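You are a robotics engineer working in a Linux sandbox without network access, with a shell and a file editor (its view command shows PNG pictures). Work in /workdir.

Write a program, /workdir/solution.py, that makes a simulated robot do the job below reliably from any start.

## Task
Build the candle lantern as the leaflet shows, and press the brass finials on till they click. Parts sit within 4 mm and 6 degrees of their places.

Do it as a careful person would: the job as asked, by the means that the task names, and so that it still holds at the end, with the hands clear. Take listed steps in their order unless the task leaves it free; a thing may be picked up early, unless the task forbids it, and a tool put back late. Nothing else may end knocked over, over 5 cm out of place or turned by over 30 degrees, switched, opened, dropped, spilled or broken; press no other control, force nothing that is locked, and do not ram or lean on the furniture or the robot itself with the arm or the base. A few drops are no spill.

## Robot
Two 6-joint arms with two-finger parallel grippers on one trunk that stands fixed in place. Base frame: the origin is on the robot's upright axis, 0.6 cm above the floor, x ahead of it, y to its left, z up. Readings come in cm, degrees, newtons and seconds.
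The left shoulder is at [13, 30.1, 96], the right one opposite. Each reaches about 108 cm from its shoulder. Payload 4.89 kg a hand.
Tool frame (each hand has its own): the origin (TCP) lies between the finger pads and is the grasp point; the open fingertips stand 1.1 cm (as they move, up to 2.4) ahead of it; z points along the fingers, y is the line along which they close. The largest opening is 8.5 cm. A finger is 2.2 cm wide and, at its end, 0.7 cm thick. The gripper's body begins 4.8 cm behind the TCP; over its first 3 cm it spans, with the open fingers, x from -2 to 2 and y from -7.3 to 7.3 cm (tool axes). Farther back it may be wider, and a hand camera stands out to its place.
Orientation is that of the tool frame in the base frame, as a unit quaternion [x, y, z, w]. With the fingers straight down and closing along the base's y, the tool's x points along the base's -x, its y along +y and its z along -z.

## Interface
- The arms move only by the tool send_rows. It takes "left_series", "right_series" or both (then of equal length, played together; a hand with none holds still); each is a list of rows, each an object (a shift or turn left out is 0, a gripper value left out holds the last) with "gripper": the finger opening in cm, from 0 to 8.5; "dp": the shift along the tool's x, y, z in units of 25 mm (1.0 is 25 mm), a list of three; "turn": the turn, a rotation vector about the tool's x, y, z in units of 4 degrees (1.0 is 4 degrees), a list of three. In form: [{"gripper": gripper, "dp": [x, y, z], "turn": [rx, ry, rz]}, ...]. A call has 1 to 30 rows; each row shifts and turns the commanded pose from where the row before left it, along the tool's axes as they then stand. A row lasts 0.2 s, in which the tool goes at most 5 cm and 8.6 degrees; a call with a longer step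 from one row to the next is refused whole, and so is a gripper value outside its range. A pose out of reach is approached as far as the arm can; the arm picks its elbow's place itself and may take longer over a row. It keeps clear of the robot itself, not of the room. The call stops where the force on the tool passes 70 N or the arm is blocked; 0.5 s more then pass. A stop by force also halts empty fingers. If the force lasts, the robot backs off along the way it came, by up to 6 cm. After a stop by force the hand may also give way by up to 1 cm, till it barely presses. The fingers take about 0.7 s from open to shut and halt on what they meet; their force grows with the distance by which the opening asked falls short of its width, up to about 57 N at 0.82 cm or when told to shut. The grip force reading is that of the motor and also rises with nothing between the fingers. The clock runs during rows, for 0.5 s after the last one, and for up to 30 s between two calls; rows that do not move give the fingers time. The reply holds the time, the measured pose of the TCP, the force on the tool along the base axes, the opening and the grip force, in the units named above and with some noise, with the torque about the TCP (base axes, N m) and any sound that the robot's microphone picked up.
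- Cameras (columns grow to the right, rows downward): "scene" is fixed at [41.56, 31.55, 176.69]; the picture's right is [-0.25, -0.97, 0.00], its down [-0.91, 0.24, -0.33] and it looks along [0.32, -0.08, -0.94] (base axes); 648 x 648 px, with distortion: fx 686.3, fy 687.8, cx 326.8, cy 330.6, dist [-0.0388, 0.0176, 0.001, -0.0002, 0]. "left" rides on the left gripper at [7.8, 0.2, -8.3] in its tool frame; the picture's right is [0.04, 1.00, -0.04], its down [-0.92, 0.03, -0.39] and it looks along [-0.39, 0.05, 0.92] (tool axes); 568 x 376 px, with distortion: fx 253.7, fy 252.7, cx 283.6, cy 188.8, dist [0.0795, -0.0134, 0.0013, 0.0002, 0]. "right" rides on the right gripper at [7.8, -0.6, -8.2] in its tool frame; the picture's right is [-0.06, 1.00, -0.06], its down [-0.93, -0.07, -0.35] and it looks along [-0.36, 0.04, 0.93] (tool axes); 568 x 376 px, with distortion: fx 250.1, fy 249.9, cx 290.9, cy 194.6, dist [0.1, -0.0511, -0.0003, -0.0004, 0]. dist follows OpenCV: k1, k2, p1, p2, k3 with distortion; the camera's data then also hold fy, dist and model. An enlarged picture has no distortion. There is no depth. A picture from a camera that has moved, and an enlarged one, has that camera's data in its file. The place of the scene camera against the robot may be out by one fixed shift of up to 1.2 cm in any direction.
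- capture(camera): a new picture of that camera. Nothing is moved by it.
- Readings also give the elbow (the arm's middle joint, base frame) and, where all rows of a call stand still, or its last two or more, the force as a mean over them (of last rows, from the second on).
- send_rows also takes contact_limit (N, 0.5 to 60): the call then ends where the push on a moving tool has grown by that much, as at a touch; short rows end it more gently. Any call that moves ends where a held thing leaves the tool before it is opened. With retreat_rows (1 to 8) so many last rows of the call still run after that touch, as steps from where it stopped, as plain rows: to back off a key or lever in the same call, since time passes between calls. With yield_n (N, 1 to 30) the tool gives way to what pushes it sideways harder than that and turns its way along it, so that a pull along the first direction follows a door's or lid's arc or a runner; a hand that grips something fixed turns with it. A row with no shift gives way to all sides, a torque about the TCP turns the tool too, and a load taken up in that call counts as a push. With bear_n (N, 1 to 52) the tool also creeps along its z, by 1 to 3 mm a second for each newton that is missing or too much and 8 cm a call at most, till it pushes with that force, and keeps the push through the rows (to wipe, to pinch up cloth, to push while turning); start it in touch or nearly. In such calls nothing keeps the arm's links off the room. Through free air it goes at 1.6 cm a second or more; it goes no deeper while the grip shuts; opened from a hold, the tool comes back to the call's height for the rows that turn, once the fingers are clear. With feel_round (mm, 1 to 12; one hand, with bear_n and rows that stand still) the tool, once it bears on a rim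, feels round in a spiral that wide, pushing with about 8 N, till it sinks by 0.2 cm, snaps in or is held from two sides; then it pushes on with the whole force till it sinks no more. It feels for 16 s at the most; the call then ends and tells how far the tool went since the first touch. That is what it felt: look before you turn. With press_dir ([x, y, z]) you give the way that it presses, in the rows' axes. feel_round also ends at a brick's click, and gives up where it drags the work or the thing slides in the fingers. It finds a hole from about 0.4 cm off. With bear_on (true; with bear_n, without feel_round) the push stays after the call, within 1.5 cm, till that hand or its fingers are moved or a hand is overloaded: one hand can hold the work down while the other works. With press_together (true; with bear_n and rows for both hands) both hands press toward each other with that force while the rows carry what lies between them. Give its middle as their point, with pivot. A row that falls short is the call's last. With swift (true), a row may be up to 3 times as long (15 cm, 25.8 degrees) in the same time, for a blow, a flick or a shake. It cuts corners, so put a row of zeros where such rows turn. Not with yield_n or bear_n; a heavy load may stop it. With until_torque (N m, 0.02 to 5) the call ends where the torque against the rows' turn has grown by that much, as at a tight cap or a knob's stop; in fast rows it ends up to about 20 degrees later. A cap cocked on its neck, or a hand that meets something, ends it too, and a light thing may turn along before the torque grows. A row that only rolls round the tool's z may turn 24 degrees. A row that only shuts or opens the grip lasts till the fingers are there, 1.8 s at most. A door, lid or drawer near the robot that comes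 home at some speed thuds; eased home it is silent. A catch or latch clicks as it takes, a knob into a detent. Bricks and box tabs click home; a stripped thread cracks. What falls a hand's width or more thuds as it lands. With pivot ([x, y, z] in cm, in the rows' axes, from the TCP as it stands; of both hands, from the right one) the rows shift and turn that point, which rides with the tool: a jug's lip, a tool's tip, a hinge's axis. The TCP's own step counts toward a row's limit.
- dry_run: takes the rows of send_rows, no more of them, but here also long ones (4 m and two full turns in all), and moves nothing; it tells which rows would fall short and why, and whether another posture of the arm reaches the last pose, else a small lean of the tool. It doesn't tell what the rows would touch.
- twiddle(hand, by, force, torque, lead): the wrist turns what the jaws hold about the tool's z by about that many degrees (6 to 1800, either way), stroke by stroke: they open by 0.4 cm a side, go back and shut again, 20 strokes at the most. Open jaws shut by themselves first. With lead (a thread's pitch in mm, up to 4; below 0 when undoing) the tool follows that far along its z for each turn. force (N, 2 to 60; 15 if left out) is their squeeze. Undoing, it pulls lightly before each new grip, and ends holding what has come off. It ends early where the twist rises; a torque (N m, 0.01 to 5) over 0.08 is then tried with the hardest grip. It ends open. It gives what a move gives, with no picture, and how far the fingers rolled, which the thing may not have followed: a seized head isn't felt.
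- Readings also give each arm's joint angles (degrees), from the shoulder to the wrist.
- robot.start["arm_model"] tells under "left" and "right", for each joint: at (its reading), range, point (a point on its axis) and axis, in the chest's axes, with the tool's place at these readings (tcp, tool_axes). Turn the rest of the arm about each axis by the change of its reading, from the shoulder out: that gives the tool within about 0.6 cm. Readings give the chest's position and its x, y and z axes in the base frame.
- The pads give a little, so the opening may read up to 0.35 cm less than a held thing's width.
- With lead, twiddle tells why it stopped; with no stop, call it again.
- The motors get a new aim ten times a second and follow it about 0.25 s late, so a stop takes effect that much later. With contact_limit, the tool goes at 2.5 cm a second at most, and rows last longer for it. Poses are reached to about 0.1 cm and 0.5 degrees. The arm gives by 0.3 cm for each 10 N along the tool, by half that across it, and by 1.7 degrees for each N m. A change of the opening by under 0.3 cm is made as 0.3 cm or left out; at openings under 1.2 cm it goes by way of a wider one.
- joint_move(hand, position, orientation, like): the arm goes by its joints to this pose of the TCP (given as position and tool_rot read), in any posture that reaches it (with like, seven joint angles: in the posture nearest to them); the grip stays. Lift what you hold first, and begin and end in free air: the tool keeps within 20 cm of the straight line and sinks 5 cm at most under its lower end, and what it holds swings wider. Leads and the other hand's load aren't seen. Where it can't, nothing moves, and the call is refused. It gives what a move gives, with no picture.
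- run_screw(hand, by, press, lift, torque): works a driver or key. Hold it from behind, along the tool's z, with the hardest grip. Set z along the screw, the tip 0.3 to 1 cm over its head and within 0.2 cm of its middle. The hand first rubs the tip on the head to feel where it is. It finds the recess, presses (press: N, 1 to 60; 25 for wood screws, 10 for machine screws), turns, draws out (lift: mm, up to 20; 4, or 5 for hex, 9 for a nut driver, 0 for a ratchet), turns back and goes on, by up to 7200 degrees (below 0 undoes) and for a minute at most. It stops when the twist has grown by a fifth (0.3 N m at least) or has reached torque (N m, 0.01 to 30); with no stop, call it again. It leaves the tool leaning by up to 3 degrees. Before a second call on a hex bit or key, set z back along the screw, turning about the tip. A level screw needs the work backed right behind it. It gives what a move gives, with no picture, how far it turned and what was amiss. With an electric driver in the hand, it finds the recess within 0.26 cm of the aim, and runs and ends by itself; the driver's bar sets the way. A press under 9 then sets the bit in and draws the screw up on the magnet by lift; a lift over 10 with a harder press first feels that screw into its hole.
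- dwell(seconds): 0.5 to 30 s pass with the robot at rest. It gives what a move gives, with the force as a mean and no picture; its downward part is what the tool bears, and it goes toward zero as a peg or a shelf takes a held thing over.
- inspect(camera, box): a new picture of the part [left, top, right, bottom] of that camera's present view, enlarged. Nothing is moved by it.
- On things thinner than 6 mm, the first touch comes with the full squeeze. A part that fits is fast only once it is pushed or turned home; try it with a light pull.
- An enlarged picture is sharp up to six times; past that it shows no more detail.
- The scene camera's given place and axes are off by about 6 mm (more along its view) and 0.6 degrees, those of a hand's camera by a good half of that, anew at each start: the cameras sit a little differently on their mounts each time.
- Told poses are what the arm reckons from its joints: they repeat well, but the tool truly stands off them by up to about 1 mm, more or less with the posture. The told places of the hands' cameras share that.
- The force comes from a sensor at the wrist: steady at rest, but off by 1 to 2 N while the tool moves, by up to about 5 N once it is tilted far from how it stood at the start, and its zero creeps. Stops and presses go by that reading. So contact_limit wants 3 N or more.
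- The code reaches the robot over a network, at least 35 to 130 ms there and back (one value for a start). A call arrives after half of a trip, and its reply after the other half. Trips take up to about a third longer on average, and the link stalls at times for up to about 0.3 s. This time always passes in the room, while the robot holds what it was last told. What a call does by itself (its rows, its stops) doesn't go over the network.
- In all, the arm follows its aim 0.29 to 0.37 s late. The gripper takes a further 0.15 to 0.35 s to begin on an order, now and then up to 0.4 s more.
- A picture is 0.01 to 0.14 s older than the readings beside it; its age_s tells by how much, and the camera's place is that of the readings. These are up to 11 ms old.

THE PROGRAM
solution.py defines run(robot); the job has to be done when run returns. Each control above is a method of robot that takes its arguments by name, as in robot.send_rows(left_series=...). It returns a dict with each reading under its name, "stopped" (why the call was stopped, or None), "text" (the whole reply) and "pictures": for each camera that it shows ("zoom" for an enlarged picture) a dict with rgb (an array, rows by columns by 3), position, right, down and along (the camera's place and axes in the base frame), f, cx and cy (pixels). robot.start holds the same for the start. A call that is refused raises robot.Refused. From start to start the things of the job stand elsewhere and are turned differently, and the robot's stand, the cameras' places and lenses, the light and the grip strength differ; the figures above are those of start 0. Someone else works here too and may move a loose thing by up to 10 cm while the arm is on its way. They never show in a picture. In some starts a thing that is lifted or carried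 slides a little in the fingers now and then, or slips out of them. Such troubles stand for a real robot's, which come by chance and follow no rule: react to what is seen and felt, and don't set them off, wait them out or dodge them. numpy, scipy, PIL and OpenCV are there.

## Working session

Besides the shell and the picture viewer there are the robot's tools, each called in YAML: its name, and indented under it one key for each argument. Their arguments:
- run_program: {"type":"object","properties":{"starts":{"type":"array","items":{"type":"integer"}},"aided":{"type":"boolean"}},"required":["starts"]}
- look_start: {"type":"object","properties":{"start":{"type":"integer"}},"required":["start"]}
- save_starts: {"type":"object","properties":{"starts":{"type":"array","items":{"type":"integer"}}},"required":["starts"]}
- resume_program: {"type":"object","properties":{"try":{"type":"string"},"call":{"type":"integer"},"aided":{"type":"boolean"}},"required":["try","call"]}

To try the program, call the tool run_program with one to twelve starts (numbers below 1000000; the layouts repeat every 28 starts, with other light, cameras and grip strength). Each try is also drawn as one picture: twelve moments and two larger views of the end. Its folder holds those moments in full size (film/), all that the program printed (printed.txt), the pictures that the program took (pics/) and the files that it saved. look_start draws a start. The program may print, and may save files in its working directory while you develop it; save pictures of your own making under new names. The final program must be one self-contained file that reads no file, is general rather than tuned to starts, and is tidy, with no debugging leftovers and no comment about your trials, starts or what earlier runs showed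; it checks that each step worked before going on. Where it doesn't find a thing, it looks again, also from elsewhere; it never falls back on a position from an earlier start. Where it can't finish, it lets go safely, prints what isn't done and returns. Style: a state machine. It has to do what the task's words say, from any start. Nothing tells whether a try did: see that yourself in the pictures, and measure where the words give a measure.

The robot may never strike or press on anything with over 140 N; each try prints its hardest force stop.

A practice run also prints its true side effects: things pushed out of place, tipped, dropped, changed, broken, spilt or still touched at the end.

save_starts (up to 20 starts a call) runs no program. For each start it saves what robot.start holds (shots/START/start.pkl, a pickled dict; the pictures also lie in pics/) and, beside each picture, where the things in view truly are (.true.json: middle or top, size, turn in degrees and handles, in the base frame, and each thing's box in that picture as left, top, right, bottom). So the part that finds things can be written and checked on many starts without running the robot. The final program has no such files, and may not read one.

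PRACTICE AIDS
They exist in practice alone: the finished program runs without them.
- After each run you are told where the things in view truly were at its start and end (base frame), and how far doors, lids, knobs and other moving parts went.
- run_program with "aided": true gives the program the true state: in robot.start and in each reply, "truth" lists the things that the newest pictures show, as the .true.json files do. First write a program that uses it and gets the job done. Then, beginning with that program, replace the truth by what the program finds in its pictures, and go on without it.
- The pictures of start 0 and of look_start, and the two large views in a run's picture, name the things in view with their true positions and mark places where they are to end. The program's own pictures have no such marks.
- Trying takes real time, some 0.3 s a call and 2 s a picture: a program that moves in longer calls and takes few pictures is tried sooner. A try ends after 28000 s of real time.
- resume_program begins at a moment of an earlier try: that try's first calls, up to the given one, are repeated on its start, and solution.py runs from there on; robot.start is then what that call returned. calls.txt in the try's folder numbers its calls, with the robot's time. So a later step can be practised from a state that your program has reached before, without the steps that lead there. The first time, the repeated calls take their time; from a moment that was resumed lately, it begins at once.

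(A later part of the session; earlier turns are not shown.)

run_program:
  starts: [28,32,34,35,36,38,40,41,42,43,44,45]

```text
start 28: the program ran to its end; ended at 803 s after 408 calls; force stops 0; side effects: standing picture tipped; standing picture on the floor; standing picture was pushed out of place; picture: runs/025_start28/film.png
truly, at the start (base frame, cm): grooved post middle [89.4, 44.8, 83.0], turned 87.0 degrees; grooved post middle [89.1, 39.1, 83.0], turned 87.0 degrees; grooved post middle [83.2, 45.1, 83.0], turned 88.0 degrees; grooved post middle [82.9, 39.4, 83.0], turned 174.0 degrees; teal slat middle [72.0, 42.4, 78.6], turned -94.0 degrees; teal slat middle [82.5, -10.1, 78.6], turned 87.0 degrees; teal slat middle [72.8, -11.6, 78.6], turned 87.0 degrees; teal slat middle [88.9, -11.9, 78.6], turned -93.0 degrees; red slat middle [76.9, 42.6, 78.6], turned -93.0 degrees; red slat middle [79.2, -11.4, 78.6], turned 87.0 degrees; red slat middle [76.0, -11.2, 78.6], turned 87.0 degrees; red slat middle [85.7, -11.7, 78.6], turned -93.0 degrees; pillar candle middle [90.4, 30.5, 80.2], turned 78.0 degrees; lantern top middle [72.8, 3.4, 80.9], turned 58.0 degrees; brass finial middle [82.7, 32.3, 77.5], turned 129.0 degrees; brass finial middle [69.6, 21.5, 77.5], turned 83.0 degrees
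truly, at the end (base frame, cm): grooved post middle [88.8, 11.4, 83.2], turned 88.0 degrees; grooved post middle [89.3, 21.2, 83.2], turned 87.0 degrees; grooved post middle [79.4, 21.7, 83.2], turned 87.0 degrees; grooved post middle [79.0, 11.8, 83.2], turned 177.0 degrees; teal slat middle [83.9, 11.6, 80.9], turned 177.0 degrees; teal slat middle [84.4, 21.4, 80.9], turned 177.0 degrees; teal slat middle [89.0, 16.3, 80.9], turned 88.0 degrees; teal slat middle [79.2, 16.7, 80.9], turned -93.0 degrees; red slat middle [83.9, 11.6, 85.2], turned 177.0 degrees; red slat middle [84.3, 21.4, 85.2], turned 177.0 degrees; red slat middle [89.0, 16.3, 85.2], turned 88.0 degrees; red slat middle [79.2, 16.8, 85.2], turned -93.0 degrees; pillar candle middle [84.1, 16.5, 82.5], turned 68.0 degrees; lantern top middle [84.1, 16.6, 90.9], turned -93.0 degrees; brass finial middle [79.0, 11.8, 89.6], turned 155.0 degrees; brass finial middle [88.8, 11.4, 89.6], turned -131.0 degrees
tiers [ 0.034 -0.069]
167 pick: stopped in row 14 (right hand): the arm was blocked (forearm on something outside); the commanded pose is now the measured one
The lantern is built, and all four finials clicked.
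t 803 n 408 cpu 130

start 32: the program ran to its end; ended at 955 s after 476 calls; force stops 0; side effects: none; picture: runs/025_start32/film.png
truly, at the start (base frame, cm): grooved post middle [86.5, 47.2, 84.6], turned 92.0 degrees; grooved post middle [86.7, 41.3, 84.6], turned 88.0 degrees; grooved post middle [80.0, 47.0, 84.6], turned -84.0 degrees; grooved post middle [80.3, 41.0, 84.6], turned 92.0 degrees; teal slat middle [91.4, -11.9, 80.1], turned 92.0 degrees; teal slat middle [70.3, 43.6, 80.1], turned 92.0 degrees; teal slat middle [77.9, -12.5, 80.1], turned 92.0 degrees; teal slat middle [88.1, -12.1, 80.1], turned 92.0 degrees; red slat middle [81.3, -12.3, 80.1], turned -88.0 degrees; red slat middle [75.5, 42.7, 80.1], turned -81.0 degrees; red slat middle [74.6, -12.6, 80.1], turned -88.0 degrees; red slat middle [84.7, -12.2, 80.1], turned 92.0 degrees; pillar candle middle [66.0, 42.6, 81.7], turned 2.0 degrees; lantern top middle [70.0, 2.3, 82.4], turned 116.0 degrees; brass finial middle [90.2, 34.8, 78.9], turned 166.0 degrees; brass finial middle [68.4, 29.9, 78.9], turned -172.0 degrees
truly, at the end (base frame, cm): grooved post middle [78.3, 22.3, 84.8], turned 94.0 degrees; grooved post middle [79.0, 12.0, 84.8], turned 94.0 degrees; grooved post middle [89.3, 12.6, 84.8], turned -87.0 degrees; grooved post middle [88.7, 22.9, 84.8], turned 93.0 degrees; teal slat middle [78.6, 17.2, 82.5], turned 94.0 degrees; teal slat middle [84.1, 12.4, 82.5], turned 4.0 degrees; teal slat middle [89.0, 17.8, 82.5], turned 94.0 degrees; teal slat middle [83.5, 22.7, 82.5], turned 3.0 degrees; red slat middle [83.5, 22.6, 87.0], turned 3.0 degrees; red slat middle [84.1, 12.3, 87.0], turned -176.0 degrees; red slat middle [89.0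, 17.8, 87.0], turned -86.0 degrees; red slat middle [78.6, 17.1, 87.0], turned 94.0 degrees; pillar candle middle [83.8, 17.5, 84.1], turned -17.0 degrees; lantern top middle [83.8, 17.5, 92.9], turned 93.0 degrees; brass finial middle [78.3, 22.3, 91.6], turned 178.0 degrees; brass finial middle [79.0, 12.0, 91.6], turned 176.0 degrees
tiers [ 0.038 -0.079]
68 carry: the part slipped out of the fingers
338 pick: the finial is not where it was
The lantern is built, and all four finials clicked.
t 955 n 476 cpu 172

start 34: the program did not end by itself; ended at 97 s after 40 calls; force stops 0; side effects: none; picture: runs/025_start34/film.png
truly, at the start (base frame, cm): grooved post middle [88.3, 50.3, 82.7], turned 91.0 degrees; grooved post middle [88.4, 44.7, 82.7], turned 91.0 degrees; grooved post middle [82.2, 50.2, 82.7], turned 91.0 degrees; grooved post middle [82.3, 44.6, 82.7], turned 91.0 degrees; red slat middle [91.7, -5.8, 78.4], turned 91.0 degrees; red slat middle [72.9, 47.2, 78.4], turned 91.0 degrees; red slat middle [85.3, -6.0, 78.4], turned -89.0 degrees; red slat middle [75.7, -6.1, 78.4], turned 91.0 degrees; teal slat middle [88.5, -5.9, 78.4], turned 91.0 degrees; teal slat middle [82.1, -6.0, 78.4], turned -89.0 degrees; teal slat middle [78.9, -6.1, 78.4], turned 91.0 degrees; teal slat middle [76.1, 47.3, 78.4], turned 91.0 degrees; pillar candle middle [66.9, 48.0, 80.0], turned -166.0 degrees; lantern top middle [72.3, 6.9, 80.6], turned 22.0 degrees; brass finial middle [92.9, 42.7, 77.3], turned -51.0 degrees; brass finial middle [79.8, 33.4, 77.3], turned 126.0 degrees
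truly, at the end (base frame, cm): grooved post middle [88.3, 50.3, 82.7], turned 91.0 degrees; grooved post middle [88.4, 44.7, 82.7], turned 91.0 degrees; grooved post middle [82.2, 50.2, 82.7], turned 91.0 degrees; grooved post middle [82.3, 44.6, 82.7], turned 91.0 degrees; red slat middle [91.7, -5.8, 78.4], turned 91.0 degrees; red slat middle [72.9, 47.2, 78.4], turned 91.0 degrees; red slat middle [85.3, -6.0, 78.4], turned -89.0 degrees; red slat middle [75.7, -6.1, 78.4], turned 91.0 degrees; teal slat middle [88.5, -5.9, 78.4], turned 91.0 degrees; teal slat middle [82.1, -6.0, 78.4], turned -89.0 degrees; teal slat middle [78.9, -6.1, 78.4], turned 91.0 degrees; teal slat middle [76.1, 47.3, 78.4], turned 91.0 degrees; pillar candle middle [66.9, 48.0, 80.0], turned -166.0 degrees; lantern top middle [72.3, 6.9, 80.6], turned 22.0 degrees; brass finial middle [92.9, 42.7, 77.3], turned -51.0 degrees; brass finial middle [79.8, 33.4, 77.3], turned 126.0 degrees
tiers [-0.067  0.049]

start 35: the program ran to its end; ended at 1341 s after 506 calls; force stops 0; side effects: none; picture: runs/025_start35/film.png
truly, at the start (base frame, cm): grooved post middle [83.3, 61.4, 83.7], turned 94.0 degrees; grooved post middle [83.8, 55.4, 83.7], turned 94.0 degrees; grooved post middle [76.9, 60.9, 83.7], turned 94.0 degrees; grooved post middle [77.3, 54.9, 83.7], turned -84.0 degrees; teal slat middle [81.0, 2.8, 79.2], turned -95.0 degrees; teal slat middle [83.4, 1.7, 79.2], turned 94.0 degrees; teal slat middle [88.2, 0.3, 79.2], turned -84.0 degrees; teal slat middle [70.6, 57.4, 79.2], turned 94.0 degrees; red slat middle [73.3, 1.0, 79.2], turned -86.0 degrees; red slat middle [90.2, 2.2, 79.2], turned -86.0 degrees; red slat middle [76.7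, 1.2, 79.2], turned 94.0 degrees; red slat middle [65.1, 57.0, 79.2], turned 95.0 degrees; pillar candle middle [67.0, 64.3, 80.8], turned -174.0 degrees; lantern top middle [69.1, 13.7, 81.5], turned 132.0 degrees; brass finial middle [80.9, 48.6, 77.9], turned -123.0 degrees; brass finial middle [70.4, 39.5, 77.9], turned 62.0 degrees
truly, at the end (base frame, cm): grooved post middle [76.0, 36.1, 83.9], turned 94.0 degrees; grooved post middle [86.4, 36.9, 83.9], turned 94.0 degrees; grooved post middle [76.8, 25.8, 83.9], turned 94.0 degrees; grooved post middle [87.1, 26.5, 83.9], turned -86.0 degrees; teal slat middle [81.2, 36.5, 81.6], turned 4.0 degrees; teal slat middle [82.0, 26.2, 81.6], turned -176.0 degrees; teal slat middle [88.9, 2.5, 79.1], turned -84.0 degrees; teal slat middle [86.7, 31.6, 81.6], turned -86.0 degrees; red slat middle [73.3, 1.0, 79.2], turned -86.0 degrees; red slat middle [90.2, 2.3, 79.2], turned -85.0 degrees; red slat middle [76.7, 1.2, 79.2], turned 94.0 degrees; red slat middle [65.1, 57.0, 79.2], turned 95.0 degrees; pillar candle middle [81.5, 31.3, 83.2], turned 166.0 degrees; lantern top middle [69.1, 13.7, 81.5], turned 132.0 degrees; brass finial middle [81.0, 48.5, 78.0], turned -34.0 degrees; brass finial middle [70.6, 39.4, 78.0], turned -27.0 degrees
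tiers [ 0.034 -0.073]
175 carry: the part slipped out of the fingers
217 nudge: there is no way to bring a teal slat to its place
261 nudge: there is no way to bring a teal slat to its place
306 nudge: there is no way to bring a teal slat to its place
350 nudge: there is no way to bring a teal slat to its place
451 pick: the fingers touched something on their way to the teal slat
503 nudge: there is no way to bring a teal slat to its place
Not done: 1 x teal slat not put in, 4 x red slat not put in, 1 x top not put in, 4 x finial not put in.
t 1341 n 506 cpu 715

start 36: the program ran to its end; ended at 688 s after 380 calls; force stops 0; side effects: none; picture: runs/025_start36/film.png
truly, at the start (base frame, cm): grooved post middle [72.1, 76.7, 84.9], turned 105.0 degrees; grooved post middle [73.6, 70.9, 84.9], turned 105.0 degrees; grooved post middle [65.8, 75.0, 84.9], turned 105.0 degrees; grooved post middle [67.3, 69.3, 84.9], turned 105.0 degrees; teal slat middle [76.7, 16.3, 80.3], turned 105.0 degrees; teal slat middle [79.4, 19.0, 80.3], turned -77.0 degrees; teal slat middle [74.9, 15.6, 80.3], turned 104.0 degrees; teal slat middle [60.3, 70.5, 80.3], turned 105.0 degrees; red slat middle [86.0, 20.3, 80.3], turned 102.0 degrees; red slat middle [83.2, 18.0, 80.3], turned -75.0 degrees; red slat middle [89.8, 19.8, 80.3], turned 105.0 degrees; red slat middle [55.7, 68.1, 80.3], turned 94.0 degrees; pillar candle middle [74.1, 62.3, 81.9], turned -106.0 degrees; lantern top middle [66.9, 28.7, 82.7], turned 120.0 degrees; brass finial middle [67.2, 62.4, 79.1], turned -28.0 degrees; brass finial middle [61.5, 45.9, 79.1], turned 42.0 degrees
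truly, at the end (base frame, cm): grooved post middle [72.3, 40.5, 85.1], turned 105.0 degrees; grooved post middle [79.6, 53.2, 85.1], turned 105.0 degrees; grooved post middle [69.6, 50.5, 85.1], turned 105.0 degrees; grooved post middle [82.3, 43.2, 85.1], turned 105.0 degrees; teal slat middle [70.9, 45.5, 82.7], turned 105.0 degrees; teal slat middle [77.3, 41.9, 82.7], turned 15.0 degrees; teal slat middle [74.6, 51.9, 82.7], turned -165.0 degrees; teal slat middle [80.9, 48.1, 82.7], turned -75.0 degrees; red slat middle [71.0, 45.4, 87.3], turned 105.0 degrees; red slat middle [77.3, 41.8, 87.3], turned 15.0 degrees; red slat middle [74.7, 51.8, 87.3], turned -165.0 degrees; red slat middle [81.0, 48.2, 87.3], turned 105.0 degrees; pillar candle middle [76.0, 46.9, 84.3], turned -125.0 degrees; lantern top middle [75.9, 46.8, 93.2], turned 105.0 degrees; brass finial middle [79.6, 53.2, 91.9], turned 114.0 degrees; brass finial middle [69.6, 50.5, 91.9], turned 157.0 degrees
tiers [ 0.058 -0.097]
The lantern is built, and all four finials clicked.
t 688 n 380 cpu 111

start 38: the program did not end by itself; ended at 83 s after 39 calls; force stops 0; side effects: none; picture: runs/025_start38/film.png
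truly, at the start (base frame, cm): grooved post middle [95.9, 37.2, 84.1], turned 81.0 degrees; grooved post middle [95.0, 31.7, 84.1], turned -13.0 degrees; grooved post middle [89.9, 38.1, 84.1], turned -9.0 degrees; grooved post middle [89.1, 32.6, 84.1], turned 169.0 degrees; teal slat middle [86.5, -16.2, 79.8], turned -100.0 degrees; teal slat middle [83.5, 36.3, 79.8], turned -99.0 degrees; teal slat middle [71.6, -16.5, 79.8], turned 81.0 degrees; teal slat middle [80.4, 36.8, 79.8], turned -99.0 degrees; red slat middle [89.4, -18.3, 79.8], turned -99.0 degrees; red slat middle [83.0, -18.6, 79.8], turned -100.0 degrees; red slat middle [76.9, -16.3, 79.8], turned 81.0 degrees; red slat middle [81.4, -15.4, 79.8], turned -112.0 degrees; pillar candle middle [70.1, 30.3, 81.3], turned 24.0 degrees; lantern top middle [73.2, -3.7, 82.0], turned 88.0 degrees; brass finial middle [100.6, 31.5, 78.6], turned -70.0 degrees; brass finial middle [79.6, 24.0, 78.6], turned -123.0 degrees
truly, at the end (base frame, cm): grooved post middle [95.9, 37.2, 84.1], turned 81.0 degrees; grooved post middle [95.0, 31.7, 84.1], turned -13.0 degrees; grooved post middle [89.9, 38.1, 84.1], turned -9.0 degrees; grooved post middle [89.1, 32.6, 84.1], turned 169.0 degrees; teal slat middle [86.5, -16.2, 79.8], turned -100.0 degrees; teal slat middle [83.5, 36.3, 79.8], turned -99.0 degrees; teal slat middle [71.6, -16.5, 79.8], turned 81.0 degrees; teal slat middle [80.4, 36.8, 79.8], turned -99.0 degrees; red slat middle [89.4, -18.3, 79.8], turned -99.0 degrees; red slat middle [83.0, -18.6, 79.8], turned -100.0 degrees; red slat middle [76.9, -16.3, 79.8], turned 81.0 degrees; red slat middle [81.4, -15.4, 79.8], turned -112.0 degrees; pillar candle middle [70.1, 30.3, 81.3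], turned 24.0 degrees; lantern top middle [73.2, -3.7, 82.0], turned 88.0 degrees; brass finial middle [100.6, 31.5, 78.6], turned -70.0 degrees; brass finial middle [79.6, 24.0, 78.6], turned -123.0 degrees
tiers [ 0.055 -0.093]

start 40: the program did not end by itself; ended at 81 s after 39 calls; force stops 0; side effects: none; picture: runs/025_start40/film.png
truly, at the start (base frame, cm): grooved post middle [92.5, 42.1, 84.0], turned 177.0 degrees; grooved post middle [91.9, 36.5, 84.0], turned 84.0 degrees; grooved post middle [86.5, 42.7, 84.0], turned 84.0 degrees; grooved post middle [85.9, 37.1, 84.0], turned 80.0 degrees; teal slat middle [77.0, 40.9, 79.7], turned 84.0 degrees; teal slat middle [89.0, -13.7, 79.7], turned 84.0 degrees; teal slat middle [79.5, -12.7, 79.7], turned 84.0 degrees; teal slat middle [80.2, 40.6, 79.7], turned 84.0 degrees; red slat middle [85.8, -13.4, 79.7], turned 84.0 degrees; red slat middle [82.7, -13.0, 79.7], turned -96.0 degrees; red slat middle [76.3, -12.4, 79.7], turned 84.0 degrees; red slat middle [73.2, -12.0, 79.7], turned -96.0 degrees; pillar candle middle [87.8, 26.7, 81.2], turned 73.0 degrees; lantern top middle [73.6, 0.7, 81.9], turned -100.0 degrees; brass finial middle [87.5, 47.3, 78.6], turned -152.0 degrees; brass finial middle [78.0, 26.5, 78.8], turned -86.0 degrees
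truly, at the end (base frame, cm): grooved post middle [92.5, 42.1, 84.0], turned 177.0 degrees; grooved post middle [91.9, 36.5, 84.0], turned 84.0 degrees; grooved post middle [86.5, 42.7, 84.0], turned 84.0 degrees; grooved post middle [85.9, 37.1, 84.0], turned 80.0 degrees; teal slat middle [77.0, 40.9, 79.7], turned 84.0 degrees; teal slat middle [89.0, -13.7, 79.7], turned 84.0 degrees; teal slat middle [79.5, -12.7, 79.7], turned 84.0 degrees; teal slat middle [80.2, 40.6, 79.7], turned 84.0 degrees; red slat middle [85.8, -13.4, 79.7], turned 84.0 degrees; red slat middle [82.7, -13.0, 79.7], turned -96.0 degrees; red slat middle [76.3, -12.4, 79.7], turned 84.0 degrees; red slat middle [73.2, -12.0, 79.7], turned -96.0 degrees; pillar candle middle [87.8, 26.7, 81.2], turned 73.0 degrees; lantern top middle [73.6, 0.7, 81.9], turned -100.0 degrees; brass finial middle [87.5, 47.3, 78.6], turned -152.0 degrees; brass finial middle [78.0, 26.5, 78.8], turned -86.0 degrees
tiers [ 0.046 -0.083]

start 41: the program ran to its end; ended at 799 s after 328 calls; force stops 0; side effects: none; picture: runs/025_start41/film.png
truly, at the start (base frame, cm): grooved post middle [96.4, 25.0, 83.7], turned 77.0 degrees; grooved post middle [95.0, 19.3, 83.7], turned 77.0 degrees; grooved post middle [90.2, 26.4, 83.7], turned 77.0 degrees; grooved post middle [88.9, 20.7, 83.7], turned 77.0 degrees; teal slat middle [72.6, -29.5, 79.3], turned -103.0 degrees; teal slat middle [79.1, -31.0, 79.3], turned 77.0 degrees; teal slat middle [69.4, -28.7, 79.3], turned 77.0 degrees; teal slat middle [78.5, 25.9, 79.3], turned -104.0 degrees; red slat middle [82.3, -31.7, 79.3], turned 77.0 degrees; red slat middle [75.8, -31.6, 79.3], turned 73.0 degrees; red slat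 middle [85.6, -32.5, 79.3], turned -103.0 degrees; red slat middle [81.8, 24.1, 79.3], turned -108.0 degrees; pillar candle middle [72.7, 27.7, 80.8], turned 130.0 degrees; lantern top middle [69.2, -14.9, 81.6], turned 92.0 degrees; brass finial middle [94.4, 30.3, 78.1], turned -152.0 degrees; brass finial middle [75.3, 4.2, 78.1], turned 139.0 degrees
truly, at the end (base frame, cm): grooved post middle [96.4, 25.0, 83.7], turned 77.0 degrees; grooved post middle [95.0, 19.3, 83.7], turned 77.0 degrees; grooved post middle [90.2, 26.4, 83.7], turned 77.0 degrees; grooved post middle [88.9, 20.7, 83.7], turned 77.0 degrees; teal slat middle [72.6, -29.5, 79.3], turned -103.0 degrees; teal slat middle [79.1, -31.0, 79.3], turned 77.0 degrees; teal slat middle [69.4, -28.7, 79.3], turned 77.0 degrees; teal slat middle [78.5, 25.9, 79.3], turned -104.0 degrees; red slat middle [82.3, -31.7, 79.3], turned 77.0 degrees; red slat middle [75.8, -31.6, 79.3], turned 73.0 degrees; red slat middle [85.6, -32.5, 79.3], turned -103.0 degrees; red slat middle [81.8, 24.1, 79.3], turned -108.0 degrees; pillar candle middle [72.7, 27.7, 80.8], turned 130.0 degrees; lantern top middle [69.2, -14.9, 81.6], turned 92.0 degrees; brass finial middle [94.4, 30.3, 78.1], turned -152.0 degrees; brass finial middle [75.3, 4.2, 78.1], turned 139.0 degrees
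tiers [ 0.04  -0.075]
52 pick: the post is not where it was
81 pick: the post is not where it was
116 pick: the post is not where it was
177 pick: the post is not where it was
232 pick: the post is not where it was
272 pick: the post is not where it was
326 pick: the post is not where it was
Not done: 4 x post not put in, 1 x candle not put in, 4 x teal slat not put in, 4 x red slat not put in, 1 x top not put in, 4 x finial not put in.
t 799 n 328 cpu 327

start 42: the program did not end by itself; ended at 497 s after 256 calls; force stops 0; side effects: none; picture: runs/025_start42/film.png
truly, at the start (base frame, cm): grooved post middle [81.3, 55.3, 84.6], turned 97.0 degrees; grooved post middle [82.0, 49.6, 84.6], turned -84.0 degrees; grooved post middle [75.1, 54.5, 84.6], turned -170.0 degrees; grooved post middle [75.8, 48.9, 84.6], turned -86.0 degrees; teal slat middle [64.0, 49.5, 80.3], turned -83.0 degrees; teal slat middle [71.4, 50.2, 80.3], turned -69.0 degrees; teal slat middle [74.6, -2.9, 80.3], turned 97.0 degrees; teal slat middle [87.4, -1.3, 80.3], turned 97.0 degrees; red slat middle [84.2, -1.7, 80.3], turned -83.0 degrees; red slat middle [79.7, -1.7, 80.3], turned 97.0 degrees; red slat middle [77.8, -2.5, 80.3], turned 97.0 degrees; red slat middle [90.6, -0.9, 80.3], turned -83.0 degrees; pillar candle middle [84.9, 61.6, 81.8], turned -71.0 degrees; lantern top middle [69.4, 8.9, 82.5], turned 39.0 degrees; brass finial middle [68.3, 42.7, 79.1], turned 16.0 degrees; brass finial middle [69.6, 33.7, 79.1], turned -131.0 degrees
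truly, at the end (base frame, cm): grooved post middle [76.7, 21.0, 84.8], turned 97.0 degrees; grooved post middle [85.3, 32.0, 84.8], turned -83.0 degrees; grooved post middle [75.5, 30.8, 84.8], turned -173.0 degrees; grooved post middle [86.6, 22.2, 84.8], turned -83.0 degrees; teal slat middle [81.7, 21.5, 82.6], turned -173.0 degrees; teal slat middle [80.5, 31.4, 82.6], turned 7.0 degrees; teal slat middle [85.9, 27.1, 82.6], turned 97.0 degrees; teal slat middle [76.1, 25.9, 82.6], turned 97.0 degrees; red slat middle [86.0, 27.1, 86.9], turned -83.0 degrees; red slat middle [79.7, -1.7, 80.3], turned 97.0 degrees; red slat middle [80.4, 31.4, 86.9], turned -173.0 degrees; red slat middle [81.6, 21.5, 86.9], turned 7.0 degrees; pillar candle middle [81.1, 26.5, 84.1], turned -104.0 degrees; lantern top middle [69.4, 8.9, 82.5], turned 39.0 degrees; brass finial middle [68.4, 42.6, 79.1], turned -73.0 degrees; brass finial middle [69.7, 33.6, 79.1], turned -43.0 degrees
tiers [ 0.054 -0.091]
214 pick: the part slipped out of the fingers

start 43: the program did not end by itself; ended at 87 s after 42 calls; force stops 0; side effects: none; picture: runs/025_start43/film.png
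truly, at the start (base frame, cm): grooved post middle [77.4, 69.2, 83.6], turned 98.0 degrees; grooved post middle [78.2, 63.6, 83.6], turned 98.0 degrees; grooved post middle [71.4, 68.3, 83.6], turned 98.0 degrees; grooved post middle [72.2, 62.8, 83.6], turned -81.0 degrees; teal slat middle [89.0, 14.6, 79.4], turned 96.0 degrees; teal slat middle [81.3, 13.4, 79.4], turned 98.0 degrees; teal slat middle [78.2, 13.0, 79.4], turned -82.0 degrees; teal slat middle [84.5, 13.9, 79.4], turned -82.0 degrees; red slat middle [65.8, 64.7, 79.4], turned -82.0 degrees; red slat middle [70.1, 12.4, 79.4], turned -81.0 degrees; red slat middle [75.1, 12.5, 79.4], turned 98.0 degrees; red slat middle [62.7, 64.2, 79.4], turned 98.0 degrees; pillar candle middle [90.8, 70.0, 78.4], turned -84.0 degrees; lantern top middle [68.6, 25.4, 81.5], turned 87.0 degrees; brass finial middle [66.8, 58.4, 78.2], turned -172.0 degrees; brass finial middle [69.1, 34.9, 78.2], turned 64.0 degrees
truly, at the end (base frame, cm): grooved post middle [77.4, 69.2, 83.6], turned 98.0 degrees; grooved post middle [78.2, 63.6, 83.6], turned 98.0 degrees; grooved post middle [71.4, 68.3, 83.6], turned 98.0 degrees; grooved post middle [72.2, 62.8, 83.6], turned -81.0 degrees; teal slat middle [89.0, 14.6, 79.4], turned 96.0 degrees; teal slat middle [81.3, 13.4, 79.4], turned 98.0 degrees; teal slat middle [78.2, 13.0, 79.4], turned -82.0 degrees; teal slat middle [84.5, 13.9, 79.4], turned -82.0 degrees; red slat middle [65.8, 64.7, 79.4], turned -82.0 degrees; red slat middle [70.1, 12.4, 79.4], turned -81.0 degrees; red slat middle [75.1, 12.5, 79.4], turned 98.0 degrees; red slat middle [62.7, 64.2, 79.4], turned 98.0 degrees; pillar candle middle [90.8, 70.0, 78.4], turned -84.0 degrees;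 lantern top middle [68.6, 25.4, 81.5], turned 87.0 degrees; brass finial middle [66.8, 58.4, 78.2], turned -172.0 degrees; brass finial middle [69.1, 34.9, 78.2], turned 64.0 degrees
tiers [ 0.042 -0.082]

start 44: the program ran to its end; ended at 1198 s after 581 calls; force stops 0; side effects: none; picture: runs/025_start44/film.png
truly, at the start (base frame, cm): grooved post middle [99.9, 32.2, 83.7], turned 83.0 degrees; grooved post middle [98.7, 26.5, 83.7], turned 78.0 degrees; grooved post middle [93.8, 33.5, 83.7], turned 78.0 degrees; grooved post middle [92.6, 27.8, 83.7], turned 78.0 degrees; teal slat middle [82.4, 35.1, 79.3], turned -113.0 degrees; teal slat middle [84.2, -23.3, 79.3], turned 78.0 degrees; teal slat middle [87.1, 31.9, 79.3], turned -102.0 degrees; teal slat middle [77.8, -22.0, 79.3], turned 78.0 degrees; red slat middle [87.4, -24.0, 79.3], turned 78.0 degrees; red slat middle [81.0, -22.7, 79.3], turned 78.0 degrees; red slat middle [74.6, -21.4, 79.3], turned -102.0 degrees; red slat middle [90.6, -24.7, 79.3], turned -102.0 degrees; pillar candle middle [79.2, 26.3, 80.8], turned -27.0 degrees; lantern top middle [74.8, -7.5, 81.5], turned 152.0 degrees; brass finial middle [84.6, 25.3, 78.1], turned -57.0 degrees; brass finial middle [85.2, 16.8, 78.1], turned -177.0 degrees
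truly, at the end (base frame, cm): grooved post middle [93.3, 5.2, 83.9], turned 59.0 degrees; grooved post middle [88.1, -3.4, 83.9], turned 59.0 degrees; grooved post middle [84.8, 10.4, 83.9], turned 59.0 degrees; grooved post middle [79.5, 1.9, 83.9], turned 59.0 degrees; teal slat middle [83.8, -0.7, 81.6], turned 149.0 degrees; teal slat middle [82.1, 6.2, 81.6], turned 59.0 degrees; teal slat middle [89.0, 7.8, 81.6], turned 149.0 degrees; teal slat middle [90.7, 0.9, 81.6], turned -121.0 degrees; red slat middle [82.2, 6.1, 86.0], turned 59.0 degrees; red slat middle [90.7, 1.0, 86.0], turned -121.0 degrees; red slat middle [83.9, -0.8, 86.0], turned 149.0 degrees; red slat middle [89.0, 7.8, 86.0], turned 149.0 degrees; pillar candle middle [86.4, 3.6, 83.2], turned -60.0 degrees; lantern top middle [86.4, 3.6, 91.8], turned -121.0 degrees; brass finial middle [79.5, 1.9, 90.5], turned -174.0 degrees; brass finial middle [84.8, 10.4, 90.5], turned 169.0 degrees
tiers [ 0.042 -0.083]
217 carry: the part slipped out of the fingers
384 press: the finial did not click
424 press: the finial did not click
476 press: the finial did not click
Not done: 1 x finial not heard to click.
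t 1198 n 581 cpu 205

start 45: the program did not end by itself; ended at 54 s after 40 calls; force stops 0; side effects: none; picture: runs/025_start45/film.png
truly, at the start (base frame, cm): grooved post middle [81.1, 59.4, 83.8], turned 10.0 degrees; grooved post middle [81.8, 53.8, 83.8], turned -174.0 degrees; grooved post middle [74.9, 58.6, 83.8], turned 97.0 degrees; grooved post middle [75.7, 53.0, 83.8], turned 97.0 degrees; red slat middle [76.0, -0.3, 79.4], turned -76.0 degrees; red slat middle [81.2, 2.0, 79.4], turned 97.0 degrees; red slat middle [84.4, 2.5, 79.4], turned -83.0 degrees; red slat middle [63.7, 55.8, 79.4], turned 109.0 degrees; teal slat middle [90.8, 3.3, 79.4], turned 97.0 degrees; teal slat middle [78.0, 1.6, 79.4], turned -83.0 degrees; teal slat middle [67.7, 56.6, 79.4], turned -70.0 degrees; teal slat middle [87.6, 2.9, 79.4], turned 97.0 degrees; pillar candle middle [83.6, 42.7, 81.0], turned -25.0 degrees; lantern top middle [69.7, 15.6, 81.7], turned 71.0 degrees; brass finial middle [73.8, 62.3, 78.3], turned 43.0 degrees; brass finial middle [70.7, 27.4, 78.3], turned -33.0 degrees
truly, at the end (base frame, cm): grooved post middle [81.1, 59.4, 83.8], turned 10.0 degrees; grooved post middle [81.8, 53.8, 83.8], turned -174.0 degrees; grooved post middle [74.9, 58.6, 83.8], turned 97.0 degrees; grooved post middle [75.7, 53.0, 83.8], turned 97.0 degrees; red slat middle [76.0, -0.3, 79.4], turned -76.0 degrees; red slat middle [81.2, 2.0, 79.4], turned 97.0 degrees; red slat middle [84.4, 2.5, 79.4], turned -83.0 degrees; red slat middle [63.7, 55.8, 79.4], turned 109.0 degrees; teal slat middle [90.8, 3.3, 79.4], turned 97.0 degrees; teal slat middle [78.0, 1.6, 79.4], turned -83.0 degrees; teal slat middle [67.7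, 56.6, 79.4], turned -70.0 degrees; teal slat middle [87.6, 2.9, 79.4], turned 97.0 degrees; pillar candle middle [83.6, 42.7, 81.0], turned -25.0 degrees; lantern top middle [69.7, 15.6, 81.7], turned 71.0 degrees; brass finial middle [73.8, 62.3, 78.3], turned 43.0 degrees; brass finial middle [70.7, 27.4, 78.3], turned -33.0 degrees
tiers [-0.059  0.049]
```

```bash
cd /workdir; ls -la runs/025_start34 runs/025_start42; cat runs/025_start34/printed.txt; tail -3 runs/025_start34/calls.txt; tail -3 runs/025_start42/calls.txt; free -m; cat /sys/fs/cgroup/memory.max /sys/fs/cgroup/memory.events /sys/fs/cgroup/memory.peak 2>/dev/null; dmesg 2>/dev/null | tail -5; df -h /workdir | tail -1
```

```text
runs/025_start34:
total 1368
drwxr-xr-x  4 agent agent    4096 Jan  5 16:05 .
drwxr-xr-x 77 agent agent    4096 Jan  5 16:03 ..
-rw-r--r--  1 agent agent     737 Jan  1  1970 calls.txt
drwxr-xr-x  2 agent agent    4096 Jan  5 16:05 film
-rw-r--r--  1 agent agent 1239964 Jan  1  1970 film.png
drwxr-xr-x  2 agent agent    4096 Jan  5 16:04 pics
-rw-r--r--  1 agent agent      22 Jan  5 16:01 printed.txt
-rw-r--r--  1 agent agent  134680 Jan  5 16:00 solution.py

runs/025_start42:
total 1520
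drwxr-xr-x  4 agent agent    4096 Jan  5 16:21 .
drwxr-xr-x 77 agent agent    4096 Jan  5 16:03 ..
-rw-r--r--  1 agent agent    5278 Jan  1  1970 calls.txt
drwxr-xr-x  2 agent agent    4096 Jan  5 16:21 film
-rw-r--r--  1 agent agent 1382333 Jan  1  1970 film.png
drwxr-xr-x  2 agent agent   12288 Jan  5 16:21 pics
-rw-r--r--  1 agent agent      68 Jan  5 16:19 printed.txt
-rw-r--r--  1 agent agent  134680 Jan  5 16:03 solution.py
tiers [-0.067  0.049]
38 51.8 s inspect
39 81.9 s inspect
40 96.5 s send_rows
254 497.1 s send_rows
255 497.2 s inspect
256 497.3 s inspect
               total        used        free      shared  buff/cache   available
Mem:            3983         365        3482          13         365        3618
Swap:              0           0           0
/dev/vda        252G  7.6G   74G  10% /
```

View /workdir/runs/025_start28/film.png

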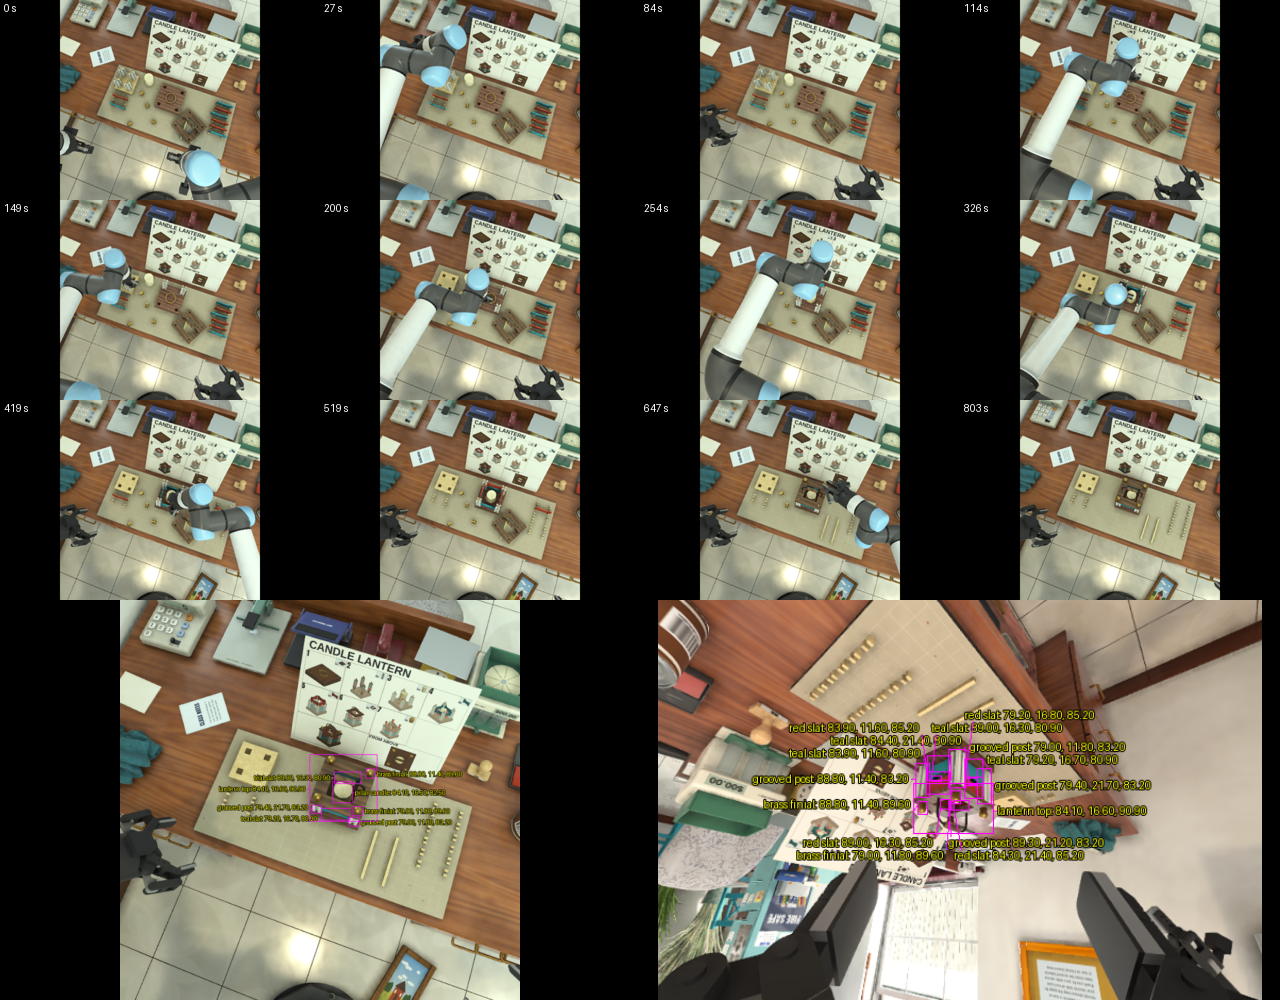

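```bash
cd /workdir && sed -n 1,266p src/60_survey.py
```

```text
# ---------------------------------------------------------------- finding the parts

# A way to rest: the ranges of the turn about y, of the tilt about x that follows it, and of the lowest point's height.
Rest = collections.namedtuple("Rest", "turns tilts lifts", defaults=((0, 0),) * 3)
UPRIGHT, LYING, ANYHOW = Rest(), Rest(tilts=(90, 90)), Rest((-90, 90), (0, 130), (-MAT_THICKNESS, 14))
SLAT_RESTS = [UPRIGHT, Rest(tilts=(35, 90), lifts=(0, 2.2)), Rest(tilts=(0, 40), lifts=(0, 1)),
              Rest((90, 90), (0, 90), (0, 1))]
RESTS = dict(base=[UPRIGHT], rack=[UPRIGHT], teal=SLAT_RESTS, red=SLAT_RESTS,
             top=[Rest(lifts=(0, 1)), Rest(tilts=(-25, 25), lifts=(0, 1)), Rest(tilts=(-140, 140))],
             candle=[UPRIGHT, LYING, Rest(tilts=(0, 90), lifts=(0, 3.2))],
             post=[Rest(lifts=(0.3, 0.5)), LYING, UPRIGHT, Rest(tilts=(30, 130), lifts=(0, 2.5))],
             finial=[Rest(tilts=(83, 90)), UPRIGHT, Rest(tilts=(60, 120), lifts=(0, 2.5))])
SEARCH_ORDER = (("base",), ("top",), ("candle",), ("post",), ("rack",), SLATS, ("finial",))

# Where to search, in the mat's frame: the ranges of x and y, and the height of the ground.
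GROUNDS = (((-23, 10), (-37, 37), 0.0), ((-26, 24), (-54, 54), -MAT_THICKNESS), ((-12, 9), (-11, 11), 2.3))

# For each colour of the parts: what speaks for or against it, and the widest patch that the parts can make.
LIKES = dict(wood=(dict(wood=1, desk=0.4, mat=-1), 24), wax=(dict(wax=1, pine=0.3, mat=-0.3, desk=-1), 8),
             grey=(dict(grey=1, wax=0.5, mat=-0.3, pine=-0.8, desk=-1), 5.5), pine=(dict(pine=1, mat=-1, desk=-1), 16),
             teal=(dict(teal=1, mat=-1, desk=-1), 11), red=(dict(red=1, mat=-1, desk=-1), 11),
             brass=(dict(brass=1, pine=0.1, desk=-0.2, mat=-1), 5))


def spins(axis, degrees):
    return Rotation.from_rotvec(np.outer(degrees, axis), degrees=True).as_matrix()


def liking(view, colour, ground):
    """From 1 where a pixel shows a part's colour down to -1 where it shows the bare ground."""
    if colour not in LIKES:
        return np.full(view.rgb.shape[:2], 0.32, np.float32)
    weights, widest = LIKES[colour]
    value = sum(weights.get(name, -0.25) * share for name, share in view.colours.items())
    radius = widest / 2 * view.f * max(-view.T[2, 2], 0.3) / max(view.T[2, 3] - ground - 8, 5)
    patches = (cv2.blur(view.colours[colour], (5, 5)) > 0.4).astype(np.uint8)
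    cores = cv2.distanceTransform(patches, cv2.DIST_L2, 3) > radius
    wide = cv2.distanceTransform((~cores).astype(np.uint8), cv2.DIST_L2, 3) < 1.3 * radius
    return np.where(wide, np.minimum(value, 0), value)


class Survey:
    """Explains the colours in several views by things, and searches for further things in what is left."""

    def __init__(self, cell, views, known):
        self.cell, self.views = cell, views
        self.liking = functools.cache(lambda view, colour: liking(view, colour, cell.table))
        self.begin(known)

    def begin(self, known):
        self.known = []
        self.depths = [np.where(view.screened, 0, 1e3).astype(np.float32) for view in self.views]
        self.claims = [np.zeros_like(depth) for depth in self.depths]
        for thing in known:
            self.claim(thing)

    def claim(self, thing):
        self.known.append(thing)
        for view, depths, claims in zip(self.views, self.depths, self.claims):
            for window, depth, colour in view.draw(thing):
                front = depth < depths[window]
                depths[window][front] = depth[front]
                claims[window][front] = self.liking(view, colour)[window][front].clip(0, 1)

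    def likeliest(self, things):
        """Of some things in exact poses, the one whose edges show best, if they show well. It is claimed."""
        support = functools.partial(fitness, views=self.views, scenery=self.known)
        things = sorted(things, key=support)[-4:]
        for thing in things:
            fit([(thing, view) for view in self.views], [Play([thing], (0.1, 0.1, 0.4), 2)], self.known, (0.5, 0.2))
        best = max(things, key=support, default=None)
        LOG.say('likeliest', *[(support(t), self.colour_support(t)) for t in things])  #DEV
        if best is None or support(best) < 0.7:
            return []
        self.claim(best)
        return [best]

    def complete(self, wanted):
        """Finds as many as it can of the wanted kinds, trying their usual ways of resting first."""
        given, found = list(self.known), []
        searches = [(kinds, RESTS[kinds[0]][choice], ground)
                    for choice, ground, kinds in itertools.product(range(len(SLAT_RESTS)), GROUNDS, SEARCH_ORDER)
                    if choice < len(RESTS[kinds[0]])]
        searches += [(kinds, ANYHOW, ground) for ground, kinds in itertools.product(GROUNDS[:0:-1], SEARCH_ORDER)
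                     if len(RESTS[kinds[0]]) > 1]
        for kinds, rest, (*area, height) in searches:
            shunned = []
            if rest is not ANYHOW:
                rest = rest._replace(lifts=np.add(rest.lifts, height))
            while len(shunned) < 4:
                missing = collections.Counter(wanted) - collections.Counter(t.kind for t in found)
                guesses = self.guess([k for k in missing.elements() if k in kinds], rest, area, shunned)
                if not guesses:
                    break
                for thing in guesses:
                    self.settle(thing)
                for thing in guesses:
                    (found if self.confirms(thing) else shunned).append(thing)
                self.begin(given + found)
        return found

    def guess(self, kinds, rest, area, shunned):
        """Claims the things of these kinds that the colours suggest."""
        guesses = []
        while kinds:
            kind = max(kinds, key=kinds.count)
            thing = self.search(kind, rest, area, shunned)
            if thing is None or self.colour_support(thing) < 0.2:
                kinds = [k for k in kinds if k != kind]
            else:
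                kinds.remove(kind)
                guesses.append(thing)
                self.claim(thing)
        return guesses

    def search(self, kind, rest, area, shunned):
        """The thing of this kind, resting in this way, that explains most of what is left; or None."""
        solid, random = self.cell.kit.solids[kind], self.cell.random
        colour = solid.colours[0]
        gains = [self.liking(view, colour) - claims for view, claims in zip(self.views, self.claims)]
        for (view, gain), thing in itertools.product(zip(self.views, gains), shunned):
            for window, depth, _ in view.draw(thing):
                gain[window][np.isfinite(depth) & (gain[window] > 0)] *= 0.8
        skin = random.permutation(solid.skin[solid.skin_colour == colour] - np.r_[solid.centre, 0, 0, 0])
        corners = solid.vertices[ConvexHull(solid.vertices).vertices] - solid.centre

        def poses(tries):
            """Turns and middles for rows of x, y, lift, heading, tilt and turn."""
            R = Rotation.from_euler("ZXY", tries[:, 3:], degrees=True).as_matrix()
            return R, tries[:, :3] + np.outer(self.cell.table - (R[:, 2] @ corners.T).min(1), EZ)

        low, high = np.array([(-1e3, 1e3), (-1e3, 1e3), rest.lifts, (-1e3, 1e3), rest.tilts, rest.turns]).T
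        tries = random.uniform(low, high, (6000 if rest is ANYHOW else 2000, 6))
        R, middles = poses(tries)
        tallest = np.ptp(R[:, 2] @ corners.T, axis=1).max()
        seeds = self.seeds(gains, np.array([*area, np.add(rest.lifts, (0, tallest))]))
        if len(seeds) < 5:
            return None
        spots = np.einsum("nij,nj->ni", R, random.choice(skin, len(tries))[:, :3])
        tries[:, :3] += random.choice(seeds, len(tries)) - 0.7 * spots - middles
        strides = np.array([1, 1, 0.7, 60 / solid.radius, 25, 25])
        for size in np.geomspace(0.9, 0.05, 32 if rest is ANYHOW else 16):
            tries = tries.clip(low, high)
            gain, _ = self.totals(gains, *poses(tries), skin[:round(36 / size ** 0.6)])
            elite = tries[np.argsort(-gain)[:round(6 + 40 * size)]]
            steps = random.normal(size=(220, 6)) * strides * size * random.choice([0.3, 1], (220, 6))
            better, worse = elite[np.sort(random.integers(len(elite), size=(2, 80)), 0)]
            steps[:80] = 0.2 * steps[:80] + better - worse
            steps[:, 3] += 180 * (random.random(220) < 0.08)
            tries = np.vstack([elite, random.choice(elite, 220) + steps])
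        (R,), (p,) = poses(tries[:1])
        return Thing(solid, pose(p - R @ solid.centre, R), kind, rest=rest)

    def seeds(self, gains, space):
        """Points within a space over the mat that show unexplained colour from most sides."""
        points = []
        for view, gain, depths in zip(self.views, gains, self.depths):
            pixels = self.cell.random.permutation(np.argwhere((gain > 0.5) & (depths > 0)))[:2500, ::-1]
            rays = np.column_stack([pixels - view.centre, np.full(len(pixels), view.f)]) @ view.T[:3, :3].T
            drop = self.cell.table + self.cell.random.uniform(*space[2], len(rays)) - view.T[2, 3]
            points.append(view.T[:3, 3] + rays * (drop / rays[:, 2])[:, None])
        points = np.vstack(points)
        local = apply(inv(self.cell.mat), points)
        points = points[((local >= space[:, 0]) & (local <= space[:, 1])).all(1)][:30000]
        if not len(points):
            return points
        votes = sum(sample(gain * (depths > 0), view.project(points)[None])[0]
                    for view, gain, depths in zip(self.views, gains, self.depths))
        return points[votes >= min(np.percentile(votes, 75), 0.6 * votes.max())]

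    def totals(self, maps, R, p, skin):
        """For poses R, p of some skin samples: the maps summed over what is seen of them, and that area."""
        total, area = np.zeros(len(p)), np.zeros(len(p))
        R, skin = R.astype(np.float32).transpose(0, 2, 1), skin.astype(np.float32)
        points, normals = skin[:, :3] @ R + p[:, None].astype(np.float32), skin[:, 3:] @ R
        for view, depths, values in zip(self.views, self.depths, maps):
            T = view.T.astype(np.float32)
            rows = view.shows(view.project(p), -150)
            if rows.any():
                rays = points[rows] - T[:3, 3]
                local = rays @ T[:3, :3]
                pixels = local[..., :2] / local[..., 2:].clip(0.1) * view.f + view.centre.astype(np.float32)
                weight = (-np.einsum("nkd,nkd->nk", rays, normals[rows]) / np.linalg.norm(rays[:, :1], axis=2)).clip(0)
                weight *= local[..., 2] < sample(depths, pixels, how=cv2.INTER_NEAREST) + 0.1
                total[rows] += (weight * sample(values, pixels)).sum(1)
                area[rows] += weight.sum(1)
        return total / len(skin), area / len(skin)

    def colour_support(self, thing):
        """The share of what is seen of an unclaimed thing that has its colour and is not explained otherwise."""
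        colour = thing.solid.colours[0]
        skin = thing.solid.skin[thing.solid.skin_colour == colour] - np.r_[thing.solid.centre, 0, 0, 0]
        gains = [self.liking(view, colour) - claims for view, claims in zip(self.views, self.claims)]
        gain, area = self.totals(gains, thing.T[None, :3, :3], thing.middle[None], skin)
        return float(gain[0] / (area[0] + 0.01))

    def lookalikes(self, thing, rest):
        """The poses of a thing that its colour alone does not tell apart."""
        R, solid = thing.T[:3, :3], thing.solid
        if thing.kind == "finial":
            tilts = (45, 87, 125, 160) if rest is ANYHOW else (87,)
            turns = [R, np.eye(3)] + [rot(EZ, heading(R[:, 2]) + yaw) @ rot(EX, tilt)
                                      for yaw in range(0, 360, 45) for tilt in tilts]
        elif thing.kind in SLATS and np.ptp(rest.tilts):
            turns = [R @ rot(EX, tilt) for tilt in (0, 12, -12, 24, -24)]
        else:
            yaws = dict(top=(0, 90), rack=(0, 90), post=(0, 30, 60) if R[2, 2] > 0.9 else (0, 180))
            turns = [rot(EZ, yaw) @ R for yaw in yaws.get(thing.kind, (0,))]
        for R in turns:
            T = pose(thing.middle - R @ solid.centre, R)
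            lift = apply(T, solid.vertices)[:, 2].min() - self.cell.table
            yield Thing(solid, shifted(T, (np.clip(lift, *rest.lifts) - lift) * EZ), rest=rest)

    def settle(self, thing):
        """Fits a roughly placed thing by its edges, and returns how well. It is askew only if that fits far better."""
        views = [view for view in self.views if view.shows(view.project(thing.middle), -20)]
        others = [t for t in self.known if t is not thing]
        reaches = (min(0.3 + 0.1 * thing.solid.radius, 1.0), 0.4, 0.2)

        def best_of(trials):
            for trial in trials:
                fit([(trial, view) for view in views], [resting_play(trial)], others, reaches)
            return max(((fitness(trial, views, others), trial) for trial in trials), key=lambda result: result[0])

        support, usual = best_of(list(self.lookalikes(thing, thing.rest)))
        thing.T = usual.T
        if 0.45 < support < 0.88 and thing.kind not in ("base", "rack"):
            better, askew = best_of([best_of(list(self.lookalikes(thing, ANYHOW)))[1]])
            LOG.say('  freer', thing.kind, support, better, sixD(inv(thing.T) @ askew.T))  #DEV
            if better > max(support + 0.06, 0.75):
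                support, thing.T, thing.rest = better, askew.T, ANYHOW
        return support

    def confirms(self, thing):
        """Whether a thing has the right edges and colour, and room to be there. Only then it stays claimed."""
        self.begin([t for t in self.known if t is not thing])
        support, count = edge_support(thing, self.views, self.known)
        sunk = (clearance(thing.middle[None], 0.0, self.cell.fixtures[:1]) < 0.4 or thing.kind in SLATS
                and clearance(apply(thing.T, probes(thing.solid)), 0.0, self.cell.built) < -0.4)
        thing.dbg = (round(support, 2), count, round(self.colour_support(thing), 2), sunk)  #DEV
        if support < 0.62 or count < 25 or sunk or self.colour_support(thing) < 0.2:
            REJ.append((thing.kind, thing.dbg))  #DEV
            return False
        self.claim(thing)
        return True

    def adjust(self, things, cameras):
        """Brings the views of these cameras into line with all the things that were found, and fits those anew."""
        groups = [group for group in ([view for view in self.views if view.camera == c] for c in cameras) if group]
        plays = [resting_play(thing) for thing in things] + [Play(group, 0.15, 0.3) for group in groups]
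        fit(list(itertools.product(things + [self.cell.base], self.views)), plays, self.known, (0.35, 0.25))
        leaflet = self.cell.fixtures[:1]
        fit(list(itertools.product(leaflet, self.views)), [Play(leaflet, 0.5, 1)], self.known, (1.0, 0.5, 0.3))
        for thing in things:
            self.settle(thing)
        self.begin(list(self.known))


REJ = []  #DEV
def resting_play(thing):
    tilt = min(0.4 + np.ptp(thing.rest.tilts) / 4, 12 if thing.rest is ANYHOW else 6)
    rise = min(0.04 + np.ptp(thing.rest.lifts) / 4, 0.4)
    return Play([thing], (0.5, 0.5, rise), (tilt, tilt, 12), pose(thing.middle))
```

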